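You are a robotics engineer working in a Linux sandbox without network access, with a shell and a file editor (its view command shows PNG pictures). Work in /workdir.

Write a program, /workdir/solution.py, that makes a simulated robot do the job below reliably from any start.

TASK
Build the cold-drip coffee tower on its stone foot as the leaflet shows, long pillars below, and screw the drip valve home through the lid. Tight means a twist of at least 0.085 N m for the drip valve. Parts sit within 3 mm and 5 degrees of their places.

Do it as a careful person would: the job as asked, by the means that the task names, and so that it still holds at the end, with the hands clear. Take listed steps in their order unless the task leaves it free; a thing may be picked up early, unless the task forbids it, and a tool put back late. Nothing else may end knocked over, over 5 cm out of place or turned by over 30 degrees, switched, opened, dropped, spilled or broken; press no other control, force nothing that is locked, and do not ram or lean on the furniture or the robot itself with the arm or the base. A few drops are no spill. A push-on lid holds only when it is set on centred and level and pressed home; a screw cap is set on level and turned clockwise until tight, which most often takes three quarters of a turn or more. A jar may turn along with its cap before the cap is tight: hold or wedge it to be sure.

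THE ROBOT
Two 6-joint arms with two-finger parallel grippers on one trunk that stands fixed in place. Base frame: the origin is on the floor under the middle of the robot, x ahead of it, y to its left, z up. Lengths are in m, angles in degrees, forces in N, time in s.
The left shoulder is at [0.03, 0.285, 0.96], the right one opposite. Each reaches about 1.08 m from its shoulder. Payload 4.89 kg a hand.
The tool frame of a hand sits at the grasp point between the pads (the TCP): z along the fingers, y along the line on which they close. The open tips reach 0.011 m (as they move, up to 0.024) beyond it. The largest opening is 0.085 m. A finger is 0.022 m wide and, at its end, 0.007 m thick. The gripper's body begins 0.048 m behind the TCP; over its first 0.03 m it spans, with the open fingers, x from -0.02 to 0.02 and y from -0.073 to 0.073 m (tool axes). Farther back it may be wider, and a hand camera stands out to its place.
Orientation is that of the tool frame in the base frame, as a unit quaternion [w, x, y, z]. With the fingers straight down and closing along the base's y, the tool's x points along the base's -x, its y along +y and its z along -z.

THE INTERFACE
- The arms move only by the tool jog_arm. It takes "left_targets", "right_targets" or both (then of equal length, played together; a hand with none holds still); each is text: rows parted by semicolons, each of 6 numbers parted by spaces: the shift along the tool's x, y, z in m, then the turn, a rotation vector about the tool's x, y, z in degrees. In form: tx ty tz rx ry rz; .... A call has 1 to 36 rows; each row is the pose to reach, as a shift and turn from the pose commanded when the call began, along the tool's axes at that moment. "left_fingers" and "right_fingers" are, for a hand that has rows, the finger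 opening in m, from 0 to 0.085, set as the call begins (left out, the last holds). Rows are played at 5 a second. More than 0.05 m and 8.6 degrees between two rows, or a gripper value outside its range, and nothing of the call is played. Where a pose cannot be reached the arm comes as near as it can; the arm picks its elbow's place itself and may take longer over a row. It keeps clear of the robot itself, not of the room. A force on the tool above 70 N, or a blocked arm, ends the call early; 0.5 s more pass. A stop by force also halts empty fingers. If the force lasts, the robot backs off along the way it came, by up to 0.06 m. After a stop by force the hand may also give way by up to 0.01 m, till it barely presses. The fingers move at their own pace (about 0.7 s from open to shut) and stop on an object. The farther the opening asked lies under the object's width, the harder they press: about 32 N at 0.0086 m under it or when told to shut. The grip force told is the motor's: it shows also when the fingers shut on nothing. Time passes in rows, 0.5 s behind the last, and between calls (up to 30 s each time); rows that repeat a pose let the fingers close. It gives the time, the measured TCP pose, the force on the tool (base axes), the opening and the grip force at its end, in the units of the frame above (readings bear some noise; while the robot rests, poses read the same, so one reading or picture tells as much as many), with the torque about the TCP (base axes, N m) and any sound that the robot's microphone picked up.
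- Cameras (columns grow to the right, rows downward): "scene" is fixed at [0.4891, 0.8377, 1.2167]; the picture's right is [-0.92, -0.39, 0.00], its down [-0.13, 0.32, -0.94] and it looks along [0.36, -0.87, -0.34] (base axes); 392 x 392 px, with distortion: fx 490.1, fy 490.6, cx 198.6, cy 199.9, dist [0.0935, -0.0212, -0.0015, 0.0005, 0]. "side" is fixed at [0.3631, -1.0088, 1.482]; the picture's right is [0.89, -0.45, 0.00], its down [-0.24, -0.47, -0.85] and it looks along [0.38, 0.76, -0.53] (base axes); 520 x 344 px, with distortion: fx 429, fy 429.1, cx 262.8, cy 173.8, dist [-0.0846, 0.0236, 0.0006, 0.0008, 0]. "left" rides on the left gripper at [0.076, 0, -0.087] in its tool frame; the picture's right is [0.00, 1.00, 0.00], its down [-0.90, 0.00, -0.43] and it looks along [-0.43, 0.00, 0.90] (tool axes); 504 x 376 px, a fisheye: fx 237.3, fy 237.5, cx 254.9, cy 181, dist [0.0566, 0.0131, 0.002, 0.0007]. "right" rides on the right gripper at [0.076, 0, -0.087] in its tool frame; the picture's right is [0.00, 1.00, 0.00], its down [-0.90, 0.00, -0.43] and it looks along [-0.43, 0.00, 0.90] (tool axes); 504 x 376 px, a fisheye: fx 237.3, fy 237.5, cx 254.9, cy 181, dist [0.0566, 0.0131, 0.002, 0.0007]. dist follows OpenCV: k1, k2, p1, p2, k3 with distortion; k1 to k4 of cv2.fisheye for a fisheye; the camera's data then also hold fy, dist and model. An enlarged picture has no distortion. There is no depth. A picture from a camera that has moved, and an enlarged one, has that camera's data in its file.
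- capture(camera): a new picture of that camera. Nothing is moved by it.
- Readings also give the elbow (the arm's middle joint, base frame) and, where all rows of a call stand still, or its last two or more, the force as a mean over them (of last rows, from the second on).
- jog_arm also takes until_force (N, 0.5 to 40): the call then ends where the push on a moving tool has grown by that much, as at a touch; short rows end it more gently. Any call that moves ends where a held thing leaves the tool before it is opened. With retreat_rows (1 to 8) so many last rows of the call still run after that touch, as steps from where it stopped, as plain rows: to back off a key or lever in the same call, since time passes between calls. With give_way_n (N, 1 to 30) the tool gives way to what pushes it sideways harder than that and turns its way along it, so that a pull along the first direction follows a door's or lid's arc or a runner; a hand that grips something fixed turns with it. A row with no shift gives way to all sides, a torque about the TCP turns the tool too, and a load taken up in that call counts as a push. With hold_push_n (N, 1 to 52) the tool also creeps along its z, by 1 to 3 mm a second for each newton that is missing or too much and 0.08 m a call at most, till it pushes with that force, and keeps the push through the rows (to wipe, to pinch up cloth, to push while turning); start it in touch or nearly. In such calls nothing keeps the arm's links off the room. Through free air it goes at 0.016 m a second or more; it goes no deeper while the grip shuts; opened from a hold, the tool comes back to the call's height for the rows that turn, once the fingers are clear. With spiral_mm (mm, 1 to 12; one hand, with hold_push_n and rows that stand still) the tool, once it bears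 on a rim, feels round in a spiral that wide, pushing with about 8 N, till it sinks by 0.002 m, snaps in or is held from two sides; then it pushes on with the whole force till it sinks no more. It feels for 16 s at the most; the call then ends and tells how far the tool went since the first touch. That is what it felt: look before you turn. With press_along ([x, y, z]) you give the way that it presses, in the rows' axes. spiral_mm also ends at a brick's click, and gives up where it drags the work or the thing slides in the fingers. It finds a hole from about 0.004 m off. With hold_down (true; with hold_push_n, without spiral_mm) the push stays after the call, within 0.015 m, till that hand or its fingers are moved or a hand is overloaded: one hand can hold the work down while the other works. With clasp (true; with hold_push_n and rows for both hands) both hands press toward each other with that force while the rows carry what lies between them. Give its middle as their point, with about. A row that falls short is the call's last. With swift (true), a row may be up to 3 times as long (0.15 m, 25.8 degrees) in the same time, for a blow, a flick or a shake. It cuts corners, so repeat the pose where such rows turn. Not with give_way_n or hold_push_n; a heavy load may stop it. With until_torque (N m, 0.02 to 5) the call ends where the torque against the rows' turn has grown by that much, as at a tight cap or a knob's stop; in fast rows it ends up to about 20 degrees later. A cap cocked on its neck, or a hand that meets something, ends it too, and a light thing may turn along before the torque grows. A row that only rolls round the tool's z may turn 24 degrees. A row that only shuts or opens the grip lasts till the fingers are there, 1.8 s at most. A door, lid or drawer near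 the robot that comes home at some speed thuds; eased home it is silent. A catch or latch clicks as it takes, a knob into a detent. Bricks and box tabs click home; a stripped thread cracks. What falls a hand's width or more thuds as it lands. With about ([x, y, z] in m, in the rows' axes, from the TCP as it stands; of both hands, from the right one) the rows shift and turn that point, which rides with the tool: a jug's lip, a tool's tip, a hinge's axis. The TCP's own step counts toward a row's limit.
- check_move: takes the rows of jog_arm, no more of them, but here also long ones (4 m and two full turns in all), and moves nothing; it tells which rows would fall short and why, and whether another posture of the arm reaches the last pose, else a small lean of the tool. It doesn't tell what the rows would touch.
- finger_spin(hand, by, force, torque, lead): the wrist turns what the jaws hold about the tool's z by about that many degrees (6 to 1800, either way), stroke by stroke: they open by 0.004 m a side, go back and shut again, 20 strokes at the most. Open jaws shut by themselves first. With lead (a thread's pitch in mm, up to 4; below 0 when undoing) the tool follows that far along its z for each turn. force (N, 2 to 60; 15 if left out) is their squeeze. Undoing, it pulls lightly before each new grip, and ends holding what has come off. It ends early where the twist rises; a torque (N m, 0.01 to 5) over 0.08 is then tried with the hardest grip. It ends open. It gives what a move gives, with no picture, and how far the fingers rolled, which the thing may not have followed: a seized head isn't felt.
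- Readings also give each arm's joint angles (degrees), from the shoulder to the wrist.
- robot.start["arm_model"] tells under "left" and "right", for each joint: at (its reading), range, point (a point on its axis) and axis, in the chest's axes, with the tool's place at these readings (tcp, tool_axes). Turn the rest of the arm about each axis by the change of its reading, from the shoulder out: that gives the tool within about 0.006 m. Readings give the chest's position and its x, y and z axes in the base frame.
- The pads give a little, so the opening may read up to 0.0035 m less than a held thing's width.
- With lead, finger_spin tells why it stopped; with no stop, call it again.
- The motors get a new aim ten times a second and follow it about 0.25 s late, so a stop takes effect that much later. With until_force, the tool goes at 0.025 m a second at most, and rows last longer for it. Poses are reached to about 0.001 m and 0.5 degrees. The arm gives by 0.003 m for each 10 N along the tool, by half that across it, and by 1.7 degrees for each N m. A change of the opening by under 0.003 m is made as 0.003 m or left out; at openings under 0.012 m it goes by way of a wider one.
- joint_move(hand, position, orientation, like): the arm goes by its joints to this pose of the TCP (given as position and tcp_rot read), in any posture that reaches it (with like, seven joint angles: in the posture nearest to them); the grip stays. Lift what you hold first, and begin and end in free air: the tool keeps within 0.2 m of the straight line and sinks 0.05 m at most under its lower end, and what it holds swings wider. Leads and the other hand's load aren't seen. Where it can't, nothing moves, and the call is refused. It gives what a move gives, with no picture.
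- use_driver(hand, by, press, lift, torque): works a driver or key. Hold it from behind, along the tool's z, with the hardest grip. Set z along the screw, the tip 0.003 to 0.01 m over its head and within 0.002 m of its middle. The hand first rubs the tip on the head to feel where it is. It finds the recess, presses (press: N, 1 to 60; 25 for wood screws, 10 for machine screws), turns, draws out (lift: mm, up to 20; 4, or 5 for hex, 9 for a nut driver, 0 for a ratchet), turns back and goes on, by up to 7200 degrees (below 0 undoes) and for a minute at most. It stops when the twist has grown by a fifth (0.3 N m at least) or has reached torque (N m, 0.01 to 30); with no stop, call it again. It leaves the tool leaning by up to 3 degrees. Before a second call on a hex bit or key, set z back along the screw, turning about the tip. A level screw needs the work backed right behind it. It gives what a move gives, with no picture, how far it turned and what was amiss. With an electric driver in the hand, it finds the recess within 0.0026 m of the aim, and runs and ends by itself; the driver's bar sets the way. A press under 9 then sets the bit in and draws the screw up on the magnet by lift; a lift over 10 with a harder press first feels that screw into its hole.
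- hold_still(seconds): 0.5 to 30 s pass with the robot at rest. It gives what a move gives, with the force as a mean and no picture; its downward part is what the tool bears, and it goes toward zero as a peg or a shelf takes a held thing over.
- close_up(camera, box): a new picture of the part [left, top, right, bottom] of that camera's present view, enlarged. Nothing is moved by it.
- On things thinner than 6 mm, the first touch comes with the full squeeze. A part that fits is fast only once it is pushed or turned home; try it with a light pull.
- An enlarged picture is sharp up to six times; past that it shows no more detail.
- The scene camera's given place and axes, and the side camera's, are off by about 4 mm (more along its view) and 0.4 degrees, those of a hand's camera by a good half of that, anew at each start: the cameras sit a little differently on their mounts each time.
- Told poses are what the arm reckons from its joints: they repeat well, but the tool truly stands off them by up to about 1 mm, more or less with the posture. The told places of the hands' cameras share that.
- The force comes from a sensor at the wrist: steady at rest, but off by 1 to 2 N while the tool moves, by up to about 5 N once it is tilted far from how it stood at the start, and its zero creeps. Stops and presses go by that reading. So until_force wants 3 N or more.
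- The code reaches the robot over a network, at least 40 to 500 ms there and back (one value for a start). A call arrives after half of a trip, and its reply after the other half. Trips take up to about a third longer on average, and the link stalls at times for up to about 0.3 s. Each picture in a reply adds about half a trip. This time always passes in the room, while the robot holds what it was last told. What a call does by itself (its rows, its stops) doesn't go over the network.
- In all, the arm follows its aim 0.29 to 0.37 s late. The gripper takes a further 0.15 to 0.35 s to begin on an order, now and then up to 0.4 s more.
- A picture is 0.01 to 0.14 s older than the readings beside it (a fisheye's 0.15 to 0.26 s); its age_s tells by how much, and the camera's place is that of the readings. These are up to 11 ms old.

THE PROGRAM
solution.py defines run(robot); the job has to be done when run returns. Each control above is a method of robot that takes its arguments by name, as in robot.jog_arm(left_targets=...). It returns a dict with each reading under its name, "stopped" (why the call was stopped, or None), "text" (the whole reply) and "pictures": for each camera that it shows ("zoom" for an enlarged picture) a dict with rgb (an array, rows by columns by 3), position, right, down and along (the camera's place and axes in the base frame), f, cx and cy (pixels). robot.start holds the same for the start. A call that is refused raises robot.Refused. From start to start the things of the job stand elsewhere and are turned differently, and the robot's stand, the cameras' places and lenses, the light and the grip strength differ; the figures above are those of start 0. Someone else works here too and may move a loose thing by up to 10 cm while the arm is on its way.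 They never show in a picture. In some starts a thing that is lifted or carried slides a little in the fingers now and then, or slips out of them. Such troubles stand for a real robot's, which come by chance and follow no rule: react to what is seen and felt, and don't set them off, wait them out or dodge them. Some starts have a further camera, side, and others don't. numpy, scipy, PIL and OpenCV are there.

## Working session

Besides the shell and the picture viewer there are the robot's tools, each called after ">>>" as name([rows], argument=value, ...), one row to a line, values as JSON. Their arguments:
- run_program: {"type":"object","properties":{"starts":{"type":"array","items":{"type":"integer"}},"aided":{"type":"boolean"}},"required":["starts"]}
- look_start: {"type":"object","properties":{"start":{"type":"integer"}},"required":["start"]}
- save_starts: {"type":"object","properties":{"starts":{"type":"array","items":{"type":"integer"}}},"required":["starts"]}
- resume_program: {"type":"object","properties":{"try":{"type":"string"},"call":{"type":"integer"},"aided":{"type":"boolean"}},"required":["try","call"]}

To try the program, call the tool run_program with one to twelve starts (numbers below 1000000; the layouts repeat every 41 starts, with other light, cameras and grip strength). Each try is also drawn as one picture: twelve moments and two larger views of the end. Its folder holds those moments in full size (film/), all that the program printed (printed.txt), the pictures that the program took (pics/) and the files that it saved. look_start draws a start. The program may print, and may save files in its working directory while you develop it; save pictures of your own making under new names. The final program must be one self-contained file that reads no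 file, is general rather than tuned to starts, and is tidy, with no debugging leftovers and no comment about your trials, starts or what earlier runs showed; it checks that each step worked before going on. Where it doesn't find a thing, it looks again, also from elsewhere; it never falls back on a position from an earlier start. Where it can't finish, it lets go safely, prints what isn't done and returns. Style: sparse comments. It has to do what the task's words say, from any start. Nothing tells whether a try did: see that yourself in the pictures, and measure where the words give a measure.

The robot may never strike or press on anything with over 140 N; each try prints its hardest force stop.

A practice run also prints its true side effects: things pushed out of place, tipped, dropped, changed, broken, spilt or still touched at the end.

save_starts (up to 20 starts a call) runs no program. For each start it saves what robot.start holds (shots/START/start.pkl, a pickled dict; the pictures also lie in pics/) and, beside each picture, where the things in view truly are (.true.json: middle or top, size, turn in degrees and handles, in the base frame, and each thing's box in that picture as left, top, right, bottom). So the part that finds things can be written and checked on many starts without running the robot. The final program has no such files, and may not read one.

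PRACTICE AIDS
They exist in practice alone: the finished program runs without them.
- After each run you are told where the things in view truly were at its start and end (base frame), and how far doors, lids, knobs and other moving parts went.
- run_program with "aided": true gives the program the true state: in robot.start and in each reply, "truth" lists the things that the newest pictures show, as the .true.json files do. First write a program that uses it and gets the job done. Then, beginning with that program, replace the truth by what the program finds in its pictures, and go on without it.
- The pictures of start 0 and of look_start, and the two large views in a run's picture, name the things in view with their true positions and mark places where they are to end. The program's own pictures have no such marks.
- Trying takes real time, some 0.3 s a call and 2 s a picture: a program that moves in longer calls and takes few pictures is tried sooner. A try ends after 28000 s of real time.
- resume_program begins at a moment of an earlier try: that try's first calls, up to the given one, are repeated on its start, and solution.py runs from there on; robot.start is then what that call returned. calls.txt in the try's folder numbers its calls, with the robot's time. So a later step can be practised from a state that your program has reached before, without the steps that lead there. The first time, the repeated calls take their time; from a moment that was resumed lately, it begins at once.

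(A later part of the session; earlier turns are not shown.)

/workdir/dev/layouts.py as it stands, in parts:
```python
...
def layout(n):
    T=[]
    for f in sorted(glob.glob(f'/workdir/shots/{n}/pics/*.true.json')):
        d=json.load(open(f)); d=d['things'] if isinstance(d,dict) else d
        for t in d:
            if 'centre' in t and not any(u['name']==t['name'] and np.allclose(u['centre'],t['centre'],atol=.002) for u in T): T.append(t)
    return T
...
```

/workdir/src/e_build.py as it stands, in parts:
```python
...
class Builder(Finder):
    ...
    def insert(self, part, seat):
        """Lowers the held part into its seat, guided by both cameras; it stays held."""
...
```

```bash
cd /workdir; cat src/e_build.py
```

```text
# ---------------------------------------------------------------- building

# kind: width between the pads, lowest height of the finger tips on the part, the grip's distance from its axis,
# how far it goes into its seat (all mm), and the push that seats it (N)
HANDLING = {'carafe': (49.6, 69, 0, 4, 6), 'long pillar': (18, 92, 0, 9, 10), 'short pillar': (18, 59, 0, 9, 10),
            'shelf': (49.5, 2.5, 53.3, 9, 11), 'beaker': (55.6, 50, 0, 37, 5), 'filter': (15, 73, 0, 74, 4),
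            'globe': (56.4, 71, 0, 16, 5), 'lid': (25, 16.8, 0, 8, 5), 'valve': (25, 98.5, 0, 93, 4)}
PLAY = 18 * MM      # how much wider than a part the fingers open round it
HOVER, LIFT = 0.05, 0.025
GAZE = 0.04 * UP    # where the watching camera looks, from a seat


class Missed(Trouble):
    """A part was not where the hand went for it."""


def grasp(kind, yaw, lean, side):
    """The tool's pose in the part's frame."""
    width, low, offset = np.array(HANDLING[kind][:3]) * MM
    R = facing(yaw, lean)
    crossing = UP * (low + 6 * MM * math.sin(math.radians(lean))) + side * offset * R[:, 1]
    return pose(crossing - R @ [5 * MM, 0, tip(width)], R)


class Seat:
    """Where a part belongs: at offset in the frame of the first of the parts that bear it."""

    def __init__(self, kind, bearers, offset):
        self.kind, self.bearers, self.offset = kind, bearers, np.array(offset, float)
        self.entry = HANDLING[kind][3] * MM

    @property
    def T(self):
        first, *pillars = self.bearers
        place = first.base + swing(first.axis, UP) @ first.T[:3, :3] @ self.offset
        R = swing(first.axis, UP) @ first.T[:3, :3]
        if self.kind == 'shelf':
            place[:2] = np.mean([p.at(p.shape.height) for p in pillars], axis=0)[:2]
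        return pose(place, R)

    def error(self, part):
        """The shift, and the turn about its base, that would bring the part here."""
        R = swing(part.axis, UP)
        if part.shape.holed:
            R = rot(UP, (heading(self.T[:3, 0]) - heading(R @ part.T[:3, 0]) + 60) % 120 - 60) @ R
        return self.T[:3, 3] - part.base, R


class Builder(Finder):
    """Picks the parts up and sets them into their seats."""

    def cost_at(self, hand, part, G, rise, others, bearers):
        """How awkward it is to hold the part as it stands with the grasp G; None if that can't be done."""
        T, width = part.T @ G, HANDLING[part.kind][0] * MM
        above = shifted(T, part.axis * rise)
        room = min(posture(hand, T)[0], posture(hand, above)[0])
        ground = min(BOARD, apply(part.T, part.shape.cloud)[:, 2].min())
        if room < 14 or self.lowest(T, width) < ground + MM:
            return None
        gap = min(self.clearance(hand, P, width + PLAY, others) for P in (T, above, shifted(T, part.axis * rise / 2)))
        if gap < 4 * MM or self.clearance(hand, T, width + PLAY / 2, bearers) < -1.5 * MM:
            return None
        askew = abs((heading(-T[:3, 0]) - heading(T[:3, 3] - shoulder_of(hand)) + 180) % 360 - 180)
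        return 3 * max(0, 1 - gap / 0.02) + max(0, 36 - room) / 16 + askew / 70

    def plans(self, part, goal, bearers=(), parts=None, entry=0.0):
        """Ways to take the part to the pose goal, best first: (cost, hand, tool pose there, tool pose at the goal)."""
        found, there = [], part.moved(goal)
        parts = [p for p in (parts or self.parts) if p is not part]
        clouds = [(self.cloud(parts), self.cloud([part])),
                  (self.cloud(p for p in parts if p not in bearers), self.cloud([there, *bearers]))]
        sides = (1, -1) if part.shape.holed else (0,)
        for hand, lean, side in itertools.product(HANDS, (12, 19, 26, 34, 42, 51, 60), sides):
            grasps = {yaw: grasp(part.kind, yaw, lean, side) for yaw in range(0, 360, 12)}
            picks = {yaw: self.cost_at(hand, part, G, HOVER, *clouds[0]) for yaw, G in grasps.items()}
            if all(cost is None for cost in picks.values()):
                continue
            puts = {yaw: self.cost_at(hand, there, G, entry + LIFT, *clouds[1]) for yaw, G in grasps.items()}
            pairs = [(picks[a] + puts[b], a, b) for a in grasps for b in grasps
                     if picks[a] is not None and puts[b] is not None and not (part.shape.holed and (a - b) % 120)]
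            if pairs:
                cost, a, b = min(pairs)
                cost += abs(lean - 17) / 25 + 0.5 * (hand != self.nearer_hand(part.base))
                found.append((cost, hand, part.T @ grasps[a], goal @ grasps[b]))
        return sorted(found, key=lambda plan: plan[0])

    def lookout(self, hand, point, parts):
        """The tool pose from which this hand's camera sees the point from the side."""
        cloud = self.cloud(part for part in parts if not part.hand)
        for distance, elevation, yaw in itertools.product((0.33, 0.37, 0.42), (24, 32, 40), (62, 50)):
            T = self.viewpoint(point, -SIDE[hand] * yaw, elevation, distance)
            if self.free_at(hand, T, cloud):
                return T
        raise Trouble(f'the {hand} camera finds no place to watch from')

    def watch(self, hand, point):
        T = self.lookout(hand, point, self.parts)
        if apart(T, self.tool(hand))[0] > 0.03:
            self.travel(hand, T, fingers=0.085)

    def plan(self, part, goal, bearers=(), parts=None, entry=0.0):
        """The best of the plans that has free ways to the part and on to the goal, or None."""
        parts, width = parts or self.parts, HANDLING[part.kind][0] * MM
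        for cost, hand, pick, put in self.plans(part, goal, bearers, parts, entry)[:8]:
            load = part.moved(part.T)
            load.grip = inverse(pick) @ part.T
            cloud = np.vstack([self.cloud(p for p in parts if p is not part),
                               self.arm_cloud(OTHER[hand], self.lookout(OTHER[hand], goal[:3, 3] + GAZE, parts), 0.085)])
            if (self.route(hand, parking(hand), shifted(pick, part.axis * HOVER), width + PLAY, cloud) and
                    self.route(hand, shifted(pick, UP * (part.sunk + LIFT)), shifted(put, UP * (entry + LIFT)), width, cloud, load)):
                return cost, hand, pick, put
        return None

    def pick(self, hand, part, T):
        """Takes the part with the tool at T, after a last look from just above."""
        width = HANDLING[part.kind][0] * MM
        G, before = inverse(part.T) @ T, part.T
        self.travel(hand, shifted(T, part.axis * HOVER), fingers=width + PLAY)
        view = self.zoom(hand, apply(part.T, part.shape.cloud))
        part.T = best_shift([view], part, [part.T], lattice(4 * MM, MM), self.parts)[1]
        share = fit([view], {part: slack(3, 0.5, 1, 2 if part.shape.holed else 0.1)}, self.parts)[part]
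        if share < SEEN:
            part.T = before
            raise Missed(f'the {part.kind} is no longer where it was')
        T = part.T @ G
        self.move(hand, shifted(T, part.axis * 0.03))
        if self.feel(hand, T, 6, step=4 * MM):
            self.move(hand, shifted(self.tool(hand), UP * HOVER))
            raise Missed(f'the fingers met something on their way to the {part.kind}')
        self.rest(hand, width - 12 * MM, rows=6)
        if abs(self.width(hand) - width) > 4 * MM:
            self.let_go(hand, width)
            raise Missed(f'the fingers did not close on the {part.kind}')
        grip = inverse(self.tool(hand)) @ part.T
        grip = turned(grip, swing(grip[:3, 2], grip[:3, 2] * [1, 0, 1]), np.zeros(3))
        grip[1, 3] = inverse(G)[1, 3]
        part.hand, part.grip, part.width = hand, grip, self.width(hand)
        sunk, part.sunk = part.sunk, 0.0
        self.move(hand, shifted(self.tool(hand), (part.axis * sunk + UP * LIFT)), step=8 * MM)

    def let_go(self, hand, width, rise=HOVER):
        part = self.held(hand)
        if part:
            part.hand = None
        self.rest(hand, width + PLAY, rows=6)
        self.move(hand, shifted(self.tool(hand), UP * rise), step=0.012)

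    def views_of(self, part, bearers, hands=HANDS):
        """Pictures from both hands of a part and of what bears it."""
        near = np.vstack([apply(p.T, p.shape.cloud) for p in (part, *bearers)])
        views = []
        for hand in hands:
            points = near
            if hand == part.hand:
                points = near[(apply(inverse(self.tool(hand)), near)[:, 2] > 0) & (np.hypot(*(near - part.base)[:, :2].T) < 0.09)]
            views.append(self.zoom(hand, points))
        return views

    def measure(self, part, bearers, slid=True):
        """Finds how the held part lies in the fingers, and where its bearers stand."""
        views = self.views_of(part, bearers)
        tool = self.tool(part.hand)
        heights = [bearer.base[2] for bearer in bearers]
        fit(views, {bearer: self.standing(bearer) for bearer in bearers}, self.parts)
        pads = apply(tool, np.array([0, 0, tip(self.width(part.hand)) - 8 * MM]))
        poses = [turned(part.T, rot(tool[:3, 1], a), pads) for a in (np.arange(-24, 25, 2) if slid else (-2, 0, 2))]
        shifts = (lattice(0.012 if slid else 3 * MM, MM) @ tool[:3, [0, 2, 1]].T)
        part.T = best_shift(views, part, poses, shifts, self.parts)[1]
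        spreads = {bearer: self.standing(bearer) for bearer in bearers}
        share = fit(views, {part: slack(3, 3, 3, 3), **spreads}, self.parts, start=1.5 * MM)[part]
        for bearer, z in zip(bearers, heights):
            bearer.T = pose([*bearer.base[:2], z], swing(bearer.axis, UP) @ bearer.T[:3, :3])
        if share < SEEN:
            part.T = tool @ part.grip
            raise Trouble(f'the {part.kind} is not to be seen in the fingers')
        part.grip = inverse(tool) @ part.T

    @staticmethod
    def standing(part):
        return slack(0.8, 0.1, 0.1, 0.4 if part.shape.holed else 0.01)

    def aimed(self, part, seat, height, aside=0.0):
        """The tool pose that holds the part upright, height over its seat."""
        shift, R = seat.error(part)
        return shifted(turned(self.tool(part.hand), R, part.base), shift + UP * height + aside)

    def insert(self, part, seat):
        """Lowers the held part into its seat, guided by both cameras; it stays held."""
        hand, push = part.hand, HANDLING[part.kind][4]
        self.measure(part, seat.bearers)
        for aside in ((0, 0), (0, 0), (1.3, 0), (-1.3, 0), (0, 1.3), (0, -1.3)):
            aside = np.array([*aside, 0]) * MM
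            for _ in range(3):
                self.move(hand, self.aimed(part, seat, seat.entry + 8 * MM, aside), step=0.01)
                self.measure(part, seat.bearers, slid=False)
                shift, R = seat.error(part)
                if norm(flat(shift + aside)) < 1.5 * MM and norm(spin_of(R)) < math.radians(1.2):
                    break
            self.move(hand, self.aimed(part, seat, seat.entry + 3 * MM, aside), step=0.005)
            self.feel(hand, self.aimed(part, seat, -5 * MM, aside), push, step=1.5 * MM)
            self.measure(part, seat.bearers)
            if seat.error(part)[0][2] > -2 * MM:
                return
            print(f'The {part.kind} stopped short of its seat; trying again.')
            self.move(hand, shifted(self.tool(hand), UP * (seat.entry + 8 * MM + seat.error(part)[0][2])), step=0.005)
        raise Trouble(f'the {part.kind} does not go into its seat')

    def fetch(self, kinds, goal, bearers=(), entry=0.0):
        """Picks up the handiest of the parts and carries it to a little above the pose goal."""
        for _ in range(5):
            part = kinds[0]
            if len(kinds) > 1:
                part = min(kinds, key=lambda p: norm(p.base - self.foot.base))
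            try:
                if part.kind in TIPPY:
                    hand = self.nearer_hand(part.base)
                    self.watch(OTHER[hand], goal[:3, 3] + GAZE)
                    if not self.inspect(hand, part):
                        raise Missed(f'the {part.kind} is no longer where it was')
                plan = self.plan(part, goal, bearers, entry=entry)
                if not plan:
                    raise Trouble(f'no hand gets at the {part.kind}')
                _, hand, pick, put = plan
                self.watch(OTHER[hand], goal[:3, 3] + GAZE)
                self.pick(hand, part, pick)
                self.travel(hand, shifted(put, UP * (entry + LIFT)))
                return part
            except (Missed, Slipped) as trouble:
                print(f'Looking again: {trouble}.')
                self.search(part)
        raise Trouble(f'the {part.kind} could not be picked up')

    def add(self, seat, release=True):
        loose = [part for part in self.of(seat.kind) if part not in self.built]
        part = self.fetch(loose, seat.T, seat.bearers, seat.entry)
        self.insert(part, seat)
        if release:
            self.let_go(part.hand, self.width(part.hand))
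            self.confirm(part, seat)
        self.built.append(part)
        return part

    def confirm(self, part, seat):
        """Checks that a part that was let go sits in its seat."""
        views = self.views_of(part, seat.bearers)
        shift, R = seat.error(part)
        part.T = shifted(turned(part.T, R, part.base), shift)
        fit(views, {bearer: self.standing(bearer) for bearer in seat.bearers}, self.parts)
        share = fit(views, {part: slack(2, 2, 2, 2)}, self.parts, start=1.5 * MM, wobble=0.1 * MM)[part]
        shift, R = seat.error(part)
        if share < SEEN or norm(shift) > 2.8 * MM or math.degrees(norm(spin_of(R))) > 4:
            raise Trouble(f'the {part.kind} does not sit in its seat')
        part.T = pose([*part.base[:2], seat.T[2, 3]], swing(part.axis, UP) @ part.T[:3, :3])

    def clear_the_back(self):
        """Brings forward what the finished tower would bar the way to."""
        foot = self.foot
        frame = [Part('shelf', shifted(foot.T, UP * z)) for z in (0.133, 0.225)]
        frame += [Part('long pillar', pose(apply(foot.T, hole + UP * z))) for hole in HOLES for z in (0.015, 0.107)]
        for kind, height in (('globe', 0.227), ('lid', 0.302), ('filter', 0.25)):
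            for part in self.of(kind):
                if norm(flat(part.base - foot.base)) > 0.3:
                    continue
                stay = [p for p in self.parts if p.kind in TIPPY or p is foot]
                plan = self.plan(part, shifted(foot.T, UP * height), frame, stay + frame, HANDLING[kind][3] * MM)
                if not plan or plan[0] > 1.6:
                    self.set_aside(part)

    def set_aside(self, part):
        side = SIDE[self.nearer_hand(part.base + Y * 0.12)]
        spots = [np.array([0.57, self.foot.base[1] + side * y, TABLE]) for y in (0.14, 0.26, 0.02)]
        spot = next(s for s in spots if not overlaps(Part('foot', pose(s)), self.parts))
        self.fetch([part], pose(spot))
        hand = part.hand
        self.measure(part, [])
        upright = turned(self.tool(hand), swing(part.axis, UP), part.base)
        self.move(hand, upright)
        self.feel(hand, shifted(upright, UP * (TABLE - 5 * MM - part.base[2])), 5)
        self.let_go(hand, self.width(hand))

    def storey(self, floor, kind):
        """Three pillars in the holes of floor, and a shelf on them."""
        holes = sorted(HOLES, key=lambda hole: -(floor.T[:3, :3] @ hole) @ [1, 0.3, 0])
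        level = floor.shape.height - PEG
        pillars = [self.add(Seat(kind, [floor], hole + UP * level)) for hole in holes]
        return self.add(Seat('shelf', [floor, *pillars], UP * (level + SHAPES[kind].height - PEG)))
```

```bash
cd /workdir; cat src/f_valve.py; cat dev/hooks.py dev/q.py dev/r4.py dev/blob.py
```

```text
# ---------------------------------------------------------------- the valve, and the whole job

SNUG, TIGHT = 0.12, 0.16    # N m: where the run-down stops, and how far the valve is then tightened
KNOB_OPEN, KNOB_SHUT = 0.04, 0.012
SADDLE = 0.064              # the opening at which the fingers rest on the globe's shoulders


class Job(Builder):
    def strokes(self, hand, home):
        """Tool poses on the valve's knob over the widest clockwise stroke that the arm can make."""
        ahead, best = heading(home - shoulder_of(hand)), []
        cloud = self.cloud(part for part in self.parts if part.kind not in ('valve', 'lid'))
        for lean in (19, 26, 33):
            poses = [pose(home) @ grasp('valve', ahead + a, lean, 0) for a in range(45, -46, -5)]
            usable = [self.clearance(hand, T, KNOB_OPEN, cloud, room=16) > 5 * MM for T in poses]
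            runs = itertools.groupby(zip(poses, usable), lambda pair: pair[1])
            best = max([best, *([T for T, _ in run] for good, run in runs if good)], key=len)
            if len(best) >= 16:
                break
        if len(best) < 7:
            raise Trouble('the arm cannot turn the valve')
        return best

    def saddle(self, hand, globe, strokes):
        """Tool poses clear of the other hand's strokes: just over the globe's shoulders, and drawn back from there."""
        swept = np.vstack([self.arm_cloud(OTHER[hand], T, KNOB_OPEN) for T in strokes[::2] + strokes[-1:]])
        tower = self.cloud(part for part in self.parts if part.kind not in ('globe', 'lid', 'valve'))
        options = []
        for yaw, lean in itertools.product(range(20, 101, 5), (68, 74, 80, 86)):
            R = facing(-SIDE[hand] * yaw, lean)
            T = pose(globe.at(71 * MM) - R @ [11 * MM, 0, tip(SADDLE) - 10 * MM], R)
            back = shifted(T, -0.09 * unit(flat(R[:, 2])))
            gap = min(self.clearance(hand, P, 0.085, cloud, room=14)
                      for P, cloud in ((T, swept), (back, swept), (shifted(T, -7 * MM * UP), tower), (back, tower)))
            options.append((gap, T, back))
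        gap, T, back = max(options, key=lambda option: option[0])
        if gap < 4 * MM:
            raise Trouble('the other hand cannot get at the globe')
        return T, back

    def bear_down(self, hand, saddle):
        """Presses the globe onto its shelf, so that it cannot turn with the valve."""
        for _ in range(3):
            self.move(hand, saddle, step=0.012)
            self.rest(hand, SADDLE, rows=4)
            self.feel(hand, shifted(saddle, -0.012 * UP), 3)
            down = [round(float(v), 3) for v in -self.tool(hand)[2, :3]]
            self.play(hand, [self.tool(hand)] * 8, hold_push_n=8, press_along=down, hold_down=True)
            if self.bears(hand, saddle):
                return
        raise Trouble('the globe cannot be held')

    def bears(self, hand, saddle):
        return self.force(hand)[2] > 4 and saddle[2, 3] - self.tool(hand)[2, 3] < 0.014

    def twist(self, hand, point):
        """The torque that the hand feels about the upright through point."""
        readings = []
        for _ in range(2):
            self.call('hold_still', seconds=0.5)
            readings.append(self.torque(hand) + np.cross(self.tool(hand)[:3, 3] - point, self.force(hand)))
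        return np.mean(readings, axis=0)[2]

    def tighten(self, hand, home, end):
        """Turns on in small steps, at most to the pose end. Returns the twist once it is tight, else None."""
        self.rest(hand, KNOB_OPEN, rows=4)
        while apart(self.tool(hand), end)[1] > 3:
            twist = unloaded = self.twist(hand, home)
            self.rest(hand, KNOB_SHUT, rows=5)
            while twist - unloaded < TIGHT + 0.01 and apart(self.tool(hand), end)[1] > 3:
                self.play(hand, [turned(self.tool(hand), rot(UP, -2.5), home)] * 3)
                twist = self.twist(hand, home)
            # The sensor's zero creeps, so only the drop on letting go counts.
            self.rest(hand, KNOB_OPEN, rows=4)
            twist -= self.twist(hand, home)
            if twist > TIGHT:
                return twist
        return None

    def screw(self, valve, lid, globe):
        """Screws the held valve home while the other hand holds the globe. Returns the twist that it took."""
        hand, helper = valve.hand, OTHER[valve.hand]
        home = np.array([*valve.base[:2], lid.at(26 * MM)[2] - 96.8 * MM])
        strokes = self.strokes(hand, home)
        saddle, back = self.saddle(helper, globe, strokes)
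        valve.hand = None
        self.rest(hand, KNOB_OPEN, rows=5)
        self.move(hand, strokes[0])
        self.travel(helper, back, fingers=0.085)
        twist, turn = None, 0.0
        try:
            while twist is None and turn < 2200:
                if not self.bears(helper, saddle) or not turn:
                    self.bear_down(helper, saddle)
                self.rest(hand, KNOB_OPEN)
                self.move(hand, strokes[0])
                self.rest(hand, KNOB_SHUT, rows=5)
                if 'torque' in (self.play(hand, strokes[1:], until_torque=SNUG) or ''):
                    twist = self.tighten(hand, home, strokes[-1])
                turn += max(5, apart(self.tool(hand), strokes[0])[1])
        finally:
            self.rest(hand, KNOB_OPEN, rows=4)
            self.move(helper, saddle, step=0.005)
            self.rest(helper, 0.085, rows=4)
            self.move(helper, back, step=0.015)
            self.let_go(hand, 0.025, rise=0.018)
        if twist is None:
            raise Trouble('the valve does not come tight')
        self.watch(helper, lid.base)
        self.confirm(valve, Seat('valve', [lid, globe], UP * -70 * MM))
        return twist

    def build(self):
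        self.take_stock()
        self.clear_the_back()
        self.add(Seat('carafe', [self.foot], UP * 20 * MM))
        lower = self.storey(self.foot, 'long pillar')
        beaker = self.add(Seat('beaker', [lower], UP * -18 * MM))
        self.add(Seat('filter', [beaker, lower], UP * 4 * MM))
        upper = self.storey(lower, 'short pillar')
        globe = self.add(Seat('globe', [upper], UP * 2 * MM))
        lid = self.add(Seat('lid', [globe, upper], UP * 75 * MM))
        valve = self.add(Seat('valve', [lid, globe], UP * -67 * MM), release=False)
        twist = self.screw(valve, lid, globe)
        for hand in HANDS:
            self.park(hand)
        print(f'The tower stands, and the valve is tight at {twist:.2f} N m.')


def run(robot):
    Job(robot).build()


# ---- dev hooks
import pickle, time, sys, os
NAMES={'tower foot':'foot','ring shelf':'shelf','coffee carafe':'carafe','grounds beaker':'beaker','stemmed filter':'filter','water globe':'globe','globe lid':'lid','drip valve':'valve','long pillar':'long pillar','short pillar':'short pillar'}
class D: n=0; truth=[]; cell=None; k=0; last=None
def f1(v,s=1000): return '('+' '.join('%.1f'%(x*s) for x in v)+')'
def terr(p):
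    c=[t for t in D.truth if NAMES.get(t['name'])==p.kind]
    if not c: return ''
    t=min(c,key=lambda t:norm(np.array(t['centre'])-p.middle))
    return ' err%s tilt %.1f/%s'%(f1(p.middle-t['centre']),angle(p.axis,UP),t['tilt'])
_call=Cell.call
def call(self,name,**a):
    D.n+=1; D.cell=self; r=_call(self,name,**a)
    t=r.get('truth'); t=t['things'] if isinstance(t,dict) else t
    if t and r.get('pictures'):
        D.truth=t+[u for u in D.truth if u['name'] not in [x['name'] for x in t]]
    if r.get('stopped'):
        h='left' if 'left_targets' in a else 'right'
        print('   #%d stop: %s | F%s'%(D.n,r['stopped'][:110],f1(self.force(h),1)))
    for k in r:
        if not k.startswith(('left','right','chest','stopped')) and k not in('time_s','text','stopped','pictures','truth') and r[k]: print('   #%d KEY %s: %s'%(D.n,k,str(r[k])[:200]))
    return r
Cell.call=call
_fit=fit
def fit(views,spreads,scene=(),**k):
    before={p:p.T for p in spreads}; q=_fit(views,spreads,scene,**k)
    if spreads:
        p=next(iter(spreads)); who=sys._getframe(1).f_code.co_name
        print('   #%d %s %s q=%.2f at%s moved%s%s'%(D.n,who,p.kind,q[p],f1(p.base),f1(p.base-before[p][:3,3]),terr(p)),' '.join('%.2f'%q[o] for o in list(spreads)[1:]))
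        if (len(views)<=2 or k.get('mounts')) and views:
            ims=[]
            for v in views[:4]:
                im=np.zeros((504,504,3),np.uint8); im[:v.rgb.shape[0],:v.rgb.shape[1]]=v.rgb[:504,:504]
                for o in spreads:
                    for u,w in v.edges(o,list({*scene,*spreads}))[1]: im[int(round(w)),int(round(u))]=(255,0,255) if o is p else (0,255,255)
                ims.append(im[::-1,::-1,::-1])
            cv2.imwrite('ov_%03d.jpg'%D.n,np.hstack(ims),[1,93])
    return q
def traced(cls,name,fmt):
    f=getattr(cls,name)
    def g(self,*a,**k):
        print('#%d t=%.0f cpu=%.0f %s %s'%(D.n,self.reading['time_s'],time.process_time(),name,fmt(self,*a)))
        return f(self,*a,**k)
    setattr(cls,name,g)
def state(self):
    return dict(parts=[(p.kind,p.T,p.sunk,p.hand,p.grip,p in self.built) for p in self.parts],order=[self.parts.index(p) for p in self.built],mount=self.mount,fixtures=self.fixtures,n=D.n,reading={k:v for k,v in self.reading.items() if k not in('pictures','truth')},lens={h:{k:v for k,v in c.items() if k!='rgb'} for h,c in self.lens.items()})
def ck(self,seat,*a):
    pickle.dump(state(self),open('state_%03d.pkl'%D.n,'wb')); return seat.kind
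traced(Builder,'add',ck)
traced(Builder,'pick',lambda s,h,p,T:'%s %s yaw %.0f lean %.0f room %.0f'%(h,p.kind,heading(-T[:3,0]),angle(T[:3,2],-UP),posture(h,T)[0]))
traced(Builder,'insert',lambda s,p,seat:'yaw %.0f w %.1f F %.0f'%(heading(-s.tool(p.hand)[:3,0]),s.width(p.hand)*1000,s.reading[p.hand+'_grip_force']))
traced(Builder,'search',lambda s,p:p.kind)
traced(Builder,'set_aside',lambda s,p:p.kind)
_err=Seat.error
def err(self,p):
    s,R=_err(self,p); t='     seat error %s turn%s'%(f1(s),f1(np.degrees(spin_of(R)),1))
    if t!=D.last: print(t); D.last=t
    return s,R
Seat.error=err

def restore(robot,blob):
    import base64,zlib
    st=pickle.loads(zlib.decompress(base64.b64decode(blob)))
    class R:
        Refused=robot.Refused
        start={**st.get('reading',{}),**robot.start,'pictures':{h:{**c,'rgb':np.zeros((376,504,3),np.uint8)} for h,c in st['lens'].items()}}
        def __getattr__(s,k): return getattr(robot,k)
    j=Job(R()); D.n=st['n']; j.mount=st['mount']; j.fixtures=st['fixtures']
    for k,T,sunk,hand,grip,b in st['parts']:
        p=Part(k,T,sunk); p.hand,p.grip=hand,grip; j.parts.append(p)
    j.foot=j.parts[0]; j.built=[j.parts[i] for i in st['order']]
    if 'left_position' not in j.reading: j.call('hold_still',seconds=.5)
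    return j

_play=Cell.play
def play(self,hand,*a,**k):
    p=self.held(hand); w=self.width(hand)
    try: r=_play(self,hand,*a,**k)
    except Slipped as e:
        print('!!! #%d SLIP %s tool%s w %.1f'%(D.n,e,f1(self.tool(hand)[:3,3]),self.width(hand)*1000))
        for c in ('scene',hand): self.call('capture',camera=c)
        for t in D.truth:
            if NAMES.get(t['name'])==p.kind: print('   ',t['name'],t['centre'],t['tilt'],t['yaw'])
        raise
    return r
Cell.play=play
_tw=Job.tighten
def tighten(self,*a):
    r=_tw(self,*a); print('#%d tighten -> %s'%(D.n,r)); return r
Job.tighten=tighten
traced(Job,'bear_down',lambda s,h,T:'%s F%s w%.1f'%(h,f1(s.force(h),1),s.width(h)*1000))
def quiet(f):
    import traceback
    def g(robot):
        out=sys.stdout; log=open('log.txt','w'); sys.stdout=log
        try: f(robot)
        except Exception: traceback.print_exc(file=log); print('EXC',traceback.format_exc().strip().split('\n')[-1][:200],file=out)
        finally:
            sys.stdout=out; log.close()
            L=open('log.txt').read().split('\n')
            print('\n'.join([l[:150] for l in L if l[:1] not in '# ' and not l.startswith('Traceback') and not l.startswith('<run')][-6:]))
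    return g

_twist=Job.twist
def twist(self,*a):
    r=_twist(self,*a); print('      twist %.3f'%r); return r
Job.twist=twist

run=quiet(run)
def tr(j,cam='left'):
    j.call('capture',camera=cam)
    return ' '.join('%s %s yaw%.0f'%(t['name'][-6:],f1(t['centre']),t['yaw']) for t in D.truth if t['name'] in('water globe','drip valve'))
_t2=Job.tighten
def tighten(self,hand,home,end):
    print('#',D.n,'in',tr(self),f1(self.force(hand),1),f1(self.force('left'),1))
    r=_t2(self,hand,home,end); print('#',D.n,'out',tr(self))
    if r:
        st=self.strokes(hand,home)
        for _ in range(2):
            self.move(hand,st[0]); z=self.twist(hand,home); self.rest(hand,KNOB_SHUT,rows=5)
            for T in st[1:]:
                self.play(hand,[T]*2); print('   over %.3f'%(_twist(self,hand,home)-z))
            self.rest(hand,KNOB_OPEN,rows=4); print(tr(self))
    return r
Job.tighten=tighten
def run(robot):
    j=restore(robot,BLOB); lid,globe=j.of('lid')[0],j.of('globe')[0]
    valve=j.add(Seat('valve',[lid,globe],UP*-67*MM),release=False)
    print(tr(j))
    print(j.screw(valve,lid,globe))
    print(tr(j))
import sys,pickle,zlib,base64
st=pickle.load(open(sys.argv[1],'rb'))
for c in st['lens'].values(): c.pop('rgb',None)
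print('BLOB=%r'%base64.b64encode(zlib.compress(pickle.dumps(st))).decode())
```

```bash
cd /workdir; ls runs | tr '\n' ' '; echo; grep -n -B8 -A12 'SLIP' runs/023_start44/log.txt | cut -c1-190; grep -l 'left the tool' runs/*/log.txt | wc -l; grep -h 'stop: ' runs/023_*/log.txt | sed 's/.*stop: //; s/|.*//; s/[0-9.]\+/N/g' | sort | uniq -c
```

```text
003_start0 004_start0 005_start29 006_start29 007_start29 008_start29 009_start29 010_start29 011_start29 012_start29 013_start29 014_start29 015_start29 016_start41 017_start1 017_start12 017_start19 017_start24 017_start26 017_start28 017_start3 017_start30 017_start31 017_start4 017_start6 017_start7 018_start29 019_start1 019_start29 019_start7 020_start29 021_start29 022_start29 023_start43 023_start44 023_start45 023_start46 023_start47 023_start48 023_start49 023_start50 023_start51 023_start52 023_start53 023_start54 024_start44 
94-     seat error (-0.1 -0.1 -0.3) turn(-0.2 0.1 0.0)
95-   #152 confirm foot q=0.62 at(834.9 20.2 740.0) moved(0.0 -0.2 -0.0) err(-0.1 0.2 0.0) tilt 0.1/0 
96-   #152 confirm long pillar q=0.61 at(803.8 -33.5 755.8) moved(-0.0 -0.2 0.2) err(-0.4 -0.5 0.3) tilt 0.2/0 
97-     seat error (-0.0 0.0 -0.2) turn(-0.0 0.1 0.0)
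98-#152 t=351 cpu=49 add shelf
99-#153 t=357 cpu=51 pick left shelf yaw -24 lean 19 room 64
100-   #156 pick shelf q=0.77 at(831.0 228.9 747.5) moved(-0.8 0.2 0.4) err(-1.0 -0.1 -0.5) tilt 0.2/0 
101-   #161 stop: stopped in row 7 (left hand): the held thing left the tool; the commanded pose is now the measured one | F(0.4 -0.1 0.0)
102:!!! #161 SLIP the shelf slipped out of the fingers tool(807.2 181.3 937.5) w 38.0
103-    ring shelf [0.836, 0.206, 0.757] 0 -116.0
104-    ring shelf [0.976, 0.432, 0.757] 0 -138.0
105-Looking again: the shelf slipped out of the fingers.
106-#163 t=374 cpu=51 search shelf
107-   #171 refine shelf q=0.77 at(835.5 203.9 745.6) moved(-0.6 0.6 0.6) err(-0.5 -2.0 -2.4) tilt 0.6/0 
108-   #176 refine shelf q=0.75 at(835.3 205.3 747.9) moved(-1.6 1.3 2.3) err(-0.6 -0.7 -0.1) tilt 0.3/0 
109-#177 t=420 cpu=55 pick left shelf yaw -38 lean 19 room 64
110-   #180 pick shelf q=0.76 at(835.0 205.5 748.1) moved(-0.3 0.2 0.2) err(-1.0 -0.5 0.1) tilt 0.2/0 
111-   #184 stop: stopped in row 6 (left hand): the held thing left the tool; the commanded pose is now the measured one | F(0.6 -0.3 -0.8)
112:!!! #184 SLIP the shelf slipped out of the fingers tool(800.2 164.8 798.7) w 37.2
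113-    ring shelf [0.835, 0.203, 0.757] 0 -116.0
114-    ring shelf [0.976, 0.432, 0.757] 0 -138.0
115-Looking again: the shelf slipped out of the fingers.
116-#186 t=436 cpu=55 search shelf
117-   #195 refine shelf q=0.78 at(835.1 201.6 746.5) moved(-1.3 0.3 1.5) err(0.1 -1.3 -1.5) tilt 0.4/0 
118-   #200 refine shelf q=0.75 at(834.8 202.4 748.1) moved(-0.2 0.8 1.7) err(-0.2 -0.5 0.1) tilt 0.3/0 
119-#201 t=484 cpu=59 pick left shelf yaw -38 lean 19 room 64
120-   #204 pick shelf q=0.77 at(834.5 202.7 748.2) moved(-0.3 0.3 0.0) err(-0.5 -0.3 0.2) tilt 0.2/0 
121-#210 t=506 cpu=60 insert yaw -12 w 51.6 F 39
122-   #212 measure foot q=0.66 at(834.7 19.9 740.0) moved(-0.2 -0.3 -0.0) err(-0.3 -0.1 0.0) tilt 0.1/0 0.66 0.64 0.70
123-   #212 measure shelf q=0.76 at(835.5 18.8 909.2) moved(-0.4 -0.8 1.5) err(-0.6 -0.3 0.2) tilt 1.1/1 0.66 0.66 0.64 0.70
124-     seat error (-0.8 1.5 -35.1) turn(-0.4 1.0 0.3)
9
     17 stopped in row N (left hand): the force on the tool changed by as much as was asked; the commanded pose now l 
     23 stopped in row N (left hand): the force on the tool changed by as much as was asked; the commanded pose now li 
     18 stopped in row N (left hand): the held thing left the tool; the commanded pose is now the measured one 
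     62 stopped in row N (right hand): the force on the tool changed by as much as was asked; the commanded pose now  
     24 stopped in row N (right hand): the torque grew by the amount asked; the commanded pose is now the measured on 
     12 stopped in row N (right hand): the torque grew by the amount asked; the commanded pose is now the measured one 
```

```bash
cd /workdir; cat dev/sim.py dev/layouts.py dev/lib.py dev/sheet.py; ls runs/023_start44 | head -20; ls shots | tr '\n' ' '
```

```text
"""kinematic dry run of the planner on true layouts"""
import sys,traceback; sys.path.insert(0,'/workdir/dev')
exec(open('/workdir/dev/lib.py').read())
from layouts import layout
def fit(views,spreads,*a,**k): return {p:.7 for p in spreads}
def best_shift(views,part,*a,**k): return .5,part.T
class R:
    class Refused(Exception): pass
class Sim(Job):
    def __init__(s,n,seed=0,verbose=False):
        R.start=pickle.load(open(f'/workdir/shots/{n%40}/start.pkl','rb')); Job.__init__(s,R)
        s.T={h:Job.tool(s,h) for h in HANDS}; s.w={h:.085 for h in HANDS}; s.n=n; s.rng=np.random.default_rng(seed+n*100); s.seed=seed
        s.log=[]; s.calls=0; s.rows=0; s.worst=(1,''); s.verbose=verbose; s.room=99
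    def tool(s,h): return s.T[h]
    def width(s,h): return s.w[h]
    def zoom(s,*a): return None
    def wide(s,*a): return None
    def call(s,*a,**k): pass
    def bears(s,*a): return True
    def refine(s,*a,**k): return .7
    def glance(s,*a): return None
    def tighten(s,*a): return .2
    def play(s,h,poses,fingers=None,**o):
        s.calls+=1; s.rows+=len(poses); prev=s.T[h]
        assert len(poses)<=36
        for T in poses:
            d,a=apart(prev,T); assert d<.0501 and a<8.61,(d,a); prev=T
            r=posture(h,T)[0]
            if r<s.room: s.room=r; s.where='/'.join(f.name for f in traceback.extract_stack()[-5:-1])
        s.T[h]=poses[-1]
        if fingers is not None:
            s.w[h]=fingers
            if sys._getframe(2).f_code.co_name in('pick','grab') and sys._getframe(1).f_code.co_name=='rest': s.w[h]=fingers+.012
        for p in s.parts:
            if p.hand: p.T=s.T[p.hand]@p.grip
        if 'until_torque' in o: return 'torque'
    def take_stock(s):
        L=true_parts(layout(s.n%40)); s.foot=next(p for p in L if p.kind=='foot')
        if s.seed: s.foot.T=turned(s.foot.T,rot(UP,s.rng.uniform(-8,8)),s.foot.base)
        for p in L:
            p.sunk=KIT.get(p.kind,(0,0))[1]
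            if p.tilt>2: p.T=turned(p.T,rot(rot(UP,s.rng.uniform(0,360))@X,p.tilt),p.middle)
            if p.kind=='shelf' and s.seed: p.T=turned(p.T,rot(UP,s.rng.uniform(0,360)),p.base)
        s.parts=[s.foot]+[p for p in L if p is not s.foot]; s.fixtures=leaflet(s.foot.base)
        if s.seed>1:
            for _ in range(100):
                p=s.rng.choice([p for p in s.parts[1:] if not p.sunk]); T=shifted(p.T,rot(UP,s.rng.uniform(0,360))@X*s.rng.uniform(.04,.1)); q=p.moved(T)
                if q.base[0]<1.08 and all(norm(flat(o.middle-q.middle))>o.shape.radius+q.shape.radius+.015 for o in s.parts if o is not p): p.T=T; s.log.append('moved '+p.kind+str(q.base[:2].round(2))); break
        parts,s.parts=s.parts,[]; s.sweep(); s.parts=parts
        for h in HANDS[::-1]:
            s.park(OTHER[h]); s.travel(h,s.viewpoint(s.foot.middle,heading(s.foot.base-shoulder_of(h))-SIDE[h]*10,48,.34))
    def plan(s,part,*a,**k):
        r=Job.plan(s,part,*a,**k)
        if r and r[0]>1.6 or s.verbose: s.log.append('%s %s'%(part.kind,r and '%.1f%s'%(r[0],r[1][0])))
        return r
    def set_aside(s,p,*a): s.log.append('ASIDE '+p.kind); return Job.set_aside(s,p,*a)
def one(a):
    import io,contextlib
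    n,seed=a; s=Sim(n,seed); t=time.process_time(); res='ok'
    try:
        with contextlib.redirect_stdout(io.StringIO()): s.build()
    except Exception as e: res='FAIL %r at %s'%(e,[f.name for f in traceback.extract_tb(e.__traceback__)][1:])
    return '%d/%d %s built %d cpu %.0f rows %d room %.0f %s'%(n,seed,res,len(s.built),time.process_time()-t,s.rows,s.room,s.log)+(s.where if s.room<12 else '')
if __name__=='__main__':
    import multiprocessing as mp
    seed=int(sys.argv[1]); ns=[int(a) for a in sys.argv[2:]] or range(40)
    with mp.Pool(2) as P:
        for r in P.imap(one,[(n,seed) for n in ns]): print(r,flush=True)
import json,glob,pickle,numpy as np
def layout(n):
    T=[]
    for f in sorted(glob.glob(f'/workdir/shots/{n}/pics/*.true.json')):
        d=json.load(open(f)); d=d['things'] if isinstance(d,dict) else d
        for t in d:
            if 'centre' in t and not any(u['name']==t['name'] and np.allclose(u['centre'],t['centre'],atol=.002) for u in T): T.append(t)
    return T
if __name__=='__main__':
    for n in range(40):
        T=layout(n); s=''
        for nm,a in (('tower foot','F'),('coffee carafe','C'),('ring shelf','S'),('water globe','G'),('globe lid','L'),('stemmed filter','Fi')):
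            for t in T:
                if t['name']==nm: s+=f" {a}{t['centre'][0]*100:.0f},{t['centre'][1]*100:.0f}"+(f"/{t['tilt']:.0f}" if t['tilt']>1 else '')
        print(n,len(T),s, set(t['name'] for t in T)-{'tower foot','coffee carafe','ring shelf','water globe','globe lid','stemmed filter','long pillar','short pillar','grounds beaker','drip valve'} if n<2 else '')
import glob,pickle,sys,time
for f in sorted(glob.glob('/workdir/src/[a-z]_*.py')): exec(compile(open(f).read(),f,'exec'))
NAMES={'tower foot':'foot','ring shelf':'shelf','coffee carafe':'carafe','grounds beaker':'beaker','stemmed filter':'filter','water globe':'globe','globe lid':'lid','drip valve':'valve','long pillar':'long pillar','short pillar':'short pillar'}
def true_parts(T):
    out=[]
    for t in T:
        if t['name'] in NAMES:
            k=NAMES[t['name']]; c=np.array(t['centre'],float)
            p=Part(k,pose(c-UP*SHAPES[k].height/2,rot(UP,t['yaw']+90))); p.tilt=t['tilt']; p.c=c; out.append(p)
    return out
def overlay(view,parts,scene=(),z=2,flip=True):
    im=cv2.resize(view.rgb,None,fx=z,fy=z,interpolation=cv2.INTER_CUBIC)
    for p in parts:
        _,px,n,_,w=view.edges(p,scene)
        for (u,v),ww in zip(px,w): cv2.circle(im,(int((u+.5)*z*8-4),int((v+.5)*z*8-4)),8,(255,0,255) if ww>.45 else (0,120,255),-1,cv2.LINE_AA,3)
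    return im[::-1,::-1] if flip else im
def sheet(ims,n,name='/tmp/a.png',s=1):
    H=max(i.shape[0] for i in ims);W=max(i.shape[1] for i in ims)
    S=np.zeros((H*((len(ims)+n-1)//n),W*n,3),np.uint8)
    for k,i in enumerate(ims): S[k//n*H:k//n*H+i.shape[0],k%n*W:k%n*W+i.shape[1]]=i
    if s!=1: S=cv2.resize(S,None,fx=s,fy=s,interpolation=cv2.INTER_AREA)
    cv2.imwrite(name,S[...,::-1])
def revive(d):
    v=View.__new__(View); v.__dict__.update(d); v.maps={}
    v.image=cv2.transform(np.log(v.rgb.astype(np.float32)+25),COLOUR); return v
import sys,glob
from PIL import Image,ImageDraw
def sheet(fs,n,name='/tmp/a.png',scale=1):
    ims=[Image.open(f).convert('RGB') for f in fs]
    if scale!=1: ims=[i.resize((int(i.width*scale),int(i.height*scale)),Image.LANCZOS) for i in ims]
    W=max(i.width for i in ims);H=max(i.height for i in ims)
    S=Image.new('RGB',(W*n,H*((len(ims)+n-1)//n)))
    for k,i in enumerate(ims):
        ImageDraw.Draw(i).text((2,2),fs[k].split('/')[-1][:-4],fill=(255,0,255)); S.paste(i,(k%n*W,k//n*H))
    S.save(name)
if __name__=='__main__':
    sheet(sys.argv[3:],int(sys.argv[1]),scale=float(sys.argv[2]))
calls.txt
film
film.png
log.txt
ov_027.jpg
ov_036.jpg
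ov_041.jpg
ov_044.jpg
ov_053.jpg
ov_061.jpg
ov_070.jpg
ov_073.jpg
ov_077.jpg
ov_081.jpg
ov_084.jpg
ov_093.jpg
ov_096.jpg
ov_100.jpg
ov_104.jpg
ov_108.jpg
0 1 10 11 12 13 14 15 16 17 18 19 2 20 21 22 23 24 25 26 27 28 29 3 30 31 32 33 34 35 36 37 38 39 4 5 6 7 8 9 
```

```bash
cd /workdir; python3 - <<'E'
import sys; sys.path.insert(0,'dev')
from layouts import layout
for t in layout(3): print({k:t[k] for k in t if k not in('box',)})
E
grep -n 'Looking again\|search' runs/023_*/log.txt | cut -c1-140; ls runs/023_start44/pics | head -8
```

```text
{'name': 'tower foot', 'centre': [0.835, 0.02, 0.752], 'size': [0.164, 0.164, 0.024], 'yaw': -90.0, 'tilt': 0, 'foot_top_z': [0.74, 0.764]}
{'name': 'long pillar', 'centre': [0.945, -0.145, 0.812], 'size': [0.018, 0.018, 0.127], 'yaw': -90.0, 'tilt': 0, 'foot_top_z': [0.749, 0.876]}
{'name': 'long pillar', 'centre': [0.945, -0.215, 0.812], 'size': [0.018, 0.018, 0.127], 'yaw': -90.0, 'tilt': 0, 'foot_top_z': [0.749, 0.876]}
{'name': 'long pillar', 'centre': [0.945, -0.285, 0.812], 'size': [0.018, 0.018, 0.127], 'yaw': -90.0, 'tilt': 0, 'foot_top_z': [0.749, 0.876]}
{'name': 'ring shelf', 'centre': [0.832, 0.229, 0.757], 'size': [0.156, 0.156, 0.018], 'yaw': -90.0, 'tilt': 0, 'foot_top_z': [0.748, 0.766]}
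{'name': 'short pillar', 'centre': [0.88, -0.145, 0.795], 'size': [0.018, 0.018, 0.092], 'yaw': -90.0, 'tilt': 0, 'foot_top_z': [0.749, 0.841]}
{'name': 'short pillar', 'centre': [0.88, -0.215, 0.795], 'size': [0.018, 0.018, 0.092], 'yaw': -90.0, 'tilt': 0, 'foot_top_z': [0.749, 0.841]}
{'name': 'short pillar', 'centre': [0.88, -0.285, 0.795], 'size': [0.018, 0.018, 0.092], 'yaw': -90.0, 'tilt': 0, 'foot_top_z': [0.749, 0.841]}
{'name': 'ring shelf', 'centre': [0.976, 0.432, 0.757], 'size': [0.156, 0.156, 0.018], 'yaw': -138.0, 'tilt': 0, 'foot_top_z': [0.748, 0.766]}
{'name': 'coffee carafe', 'centre': [0.773, 0.37, 0.791], 'size': [0.072, 0.072, 0.086], 'yaw': -161.0, 'tilt': 0, 'foot_top_z': [0.748, 0.834]}
{'name': 'grounds beaker', 'centre': [0.794, -0.155, 0.786], 'size': [0.062, 0.065, 0.076], 'yaw': -90.0, 'tilt': 0, 'foot_top_z': [0.748, 0.824]}
{'name': 'stemmed filter', 'centre': [0.814, -0.296, 0.793], 'size': [0.046, 0.046, 0.09], 'yaw': 1.0, 'tilt': 0, 'foot_top_z': [0.748, 0.838]}
{'name': 'water globe', 'centre': [1.0, 0.122, 0.786], 'size': [0.086, 0.09, 0.082], 'yaw': 141.0, 'tilt': 14, 'foot_top_z': [0.731, 0.84]}
{'name': 'globe lid', 'centre': [0.977, -0.337, 0.759], 'size': [0.055, 0.058, 0.026], 'yaw': 4.0, 'tilt': 18, 'foot_top_z': [0.738, 0.781]}
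{'name': 'drip valve', 'centre': [0.792, -0.35, 0.803], 'size': [0.025, 0.025, 0.11], 'yaw': 90.0, 'tilt': 0, 'foot_top_z': [0.748, 0.858]}
{'name': 'wide glassware board', 'centre': [0.9, 0.295, 0.744], 'size': [0.31, 0.31, 0.008], 'yaw': -90.0, 'tilt': 0, 'foot_top_z': [0.74, 0.748]}
runs/023_start44/log.txt:105:Looking again: the shelf slipped out of the fingers.
runs/023_start44/log.txt:106:#163 t=374 cpu=51 search shelf
runs/023_start44/log.txt:115:Looking again: the shelf slipped out of the fingers.
runs/023_start44/log.txt:116:#186 t=436 cpu=55 search shelf
runs/023_start45/log.txt:218:Looking again: the globe is no longer where it was.
runs/023_start45/log.txt:219:#302 t=595 cpu=72 search globe
runs/023_start49/log.txt:26:Looking again: the carafe is no longer where it was.
runs/023_start49/log.txt:27:#39 t=120 cpu=36 search carafe
runs/023_start53/log.txt:218:Looking again: the fingers did not close on the globe.
runs/023_start53/log.txt:219:#308 t=636 cpu=74 search globe
000_left.json
000_left.png
000_right.json
000_right.png
000_scene.json
000_scene.png
000_side.json
000_side.png
```

```bash
cd /workdir; python3 dev/sheet.py 3 1 $(ls runs/023_start44/pics/*.png | head -8 | tail -6)
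```

```text
(no output)
```

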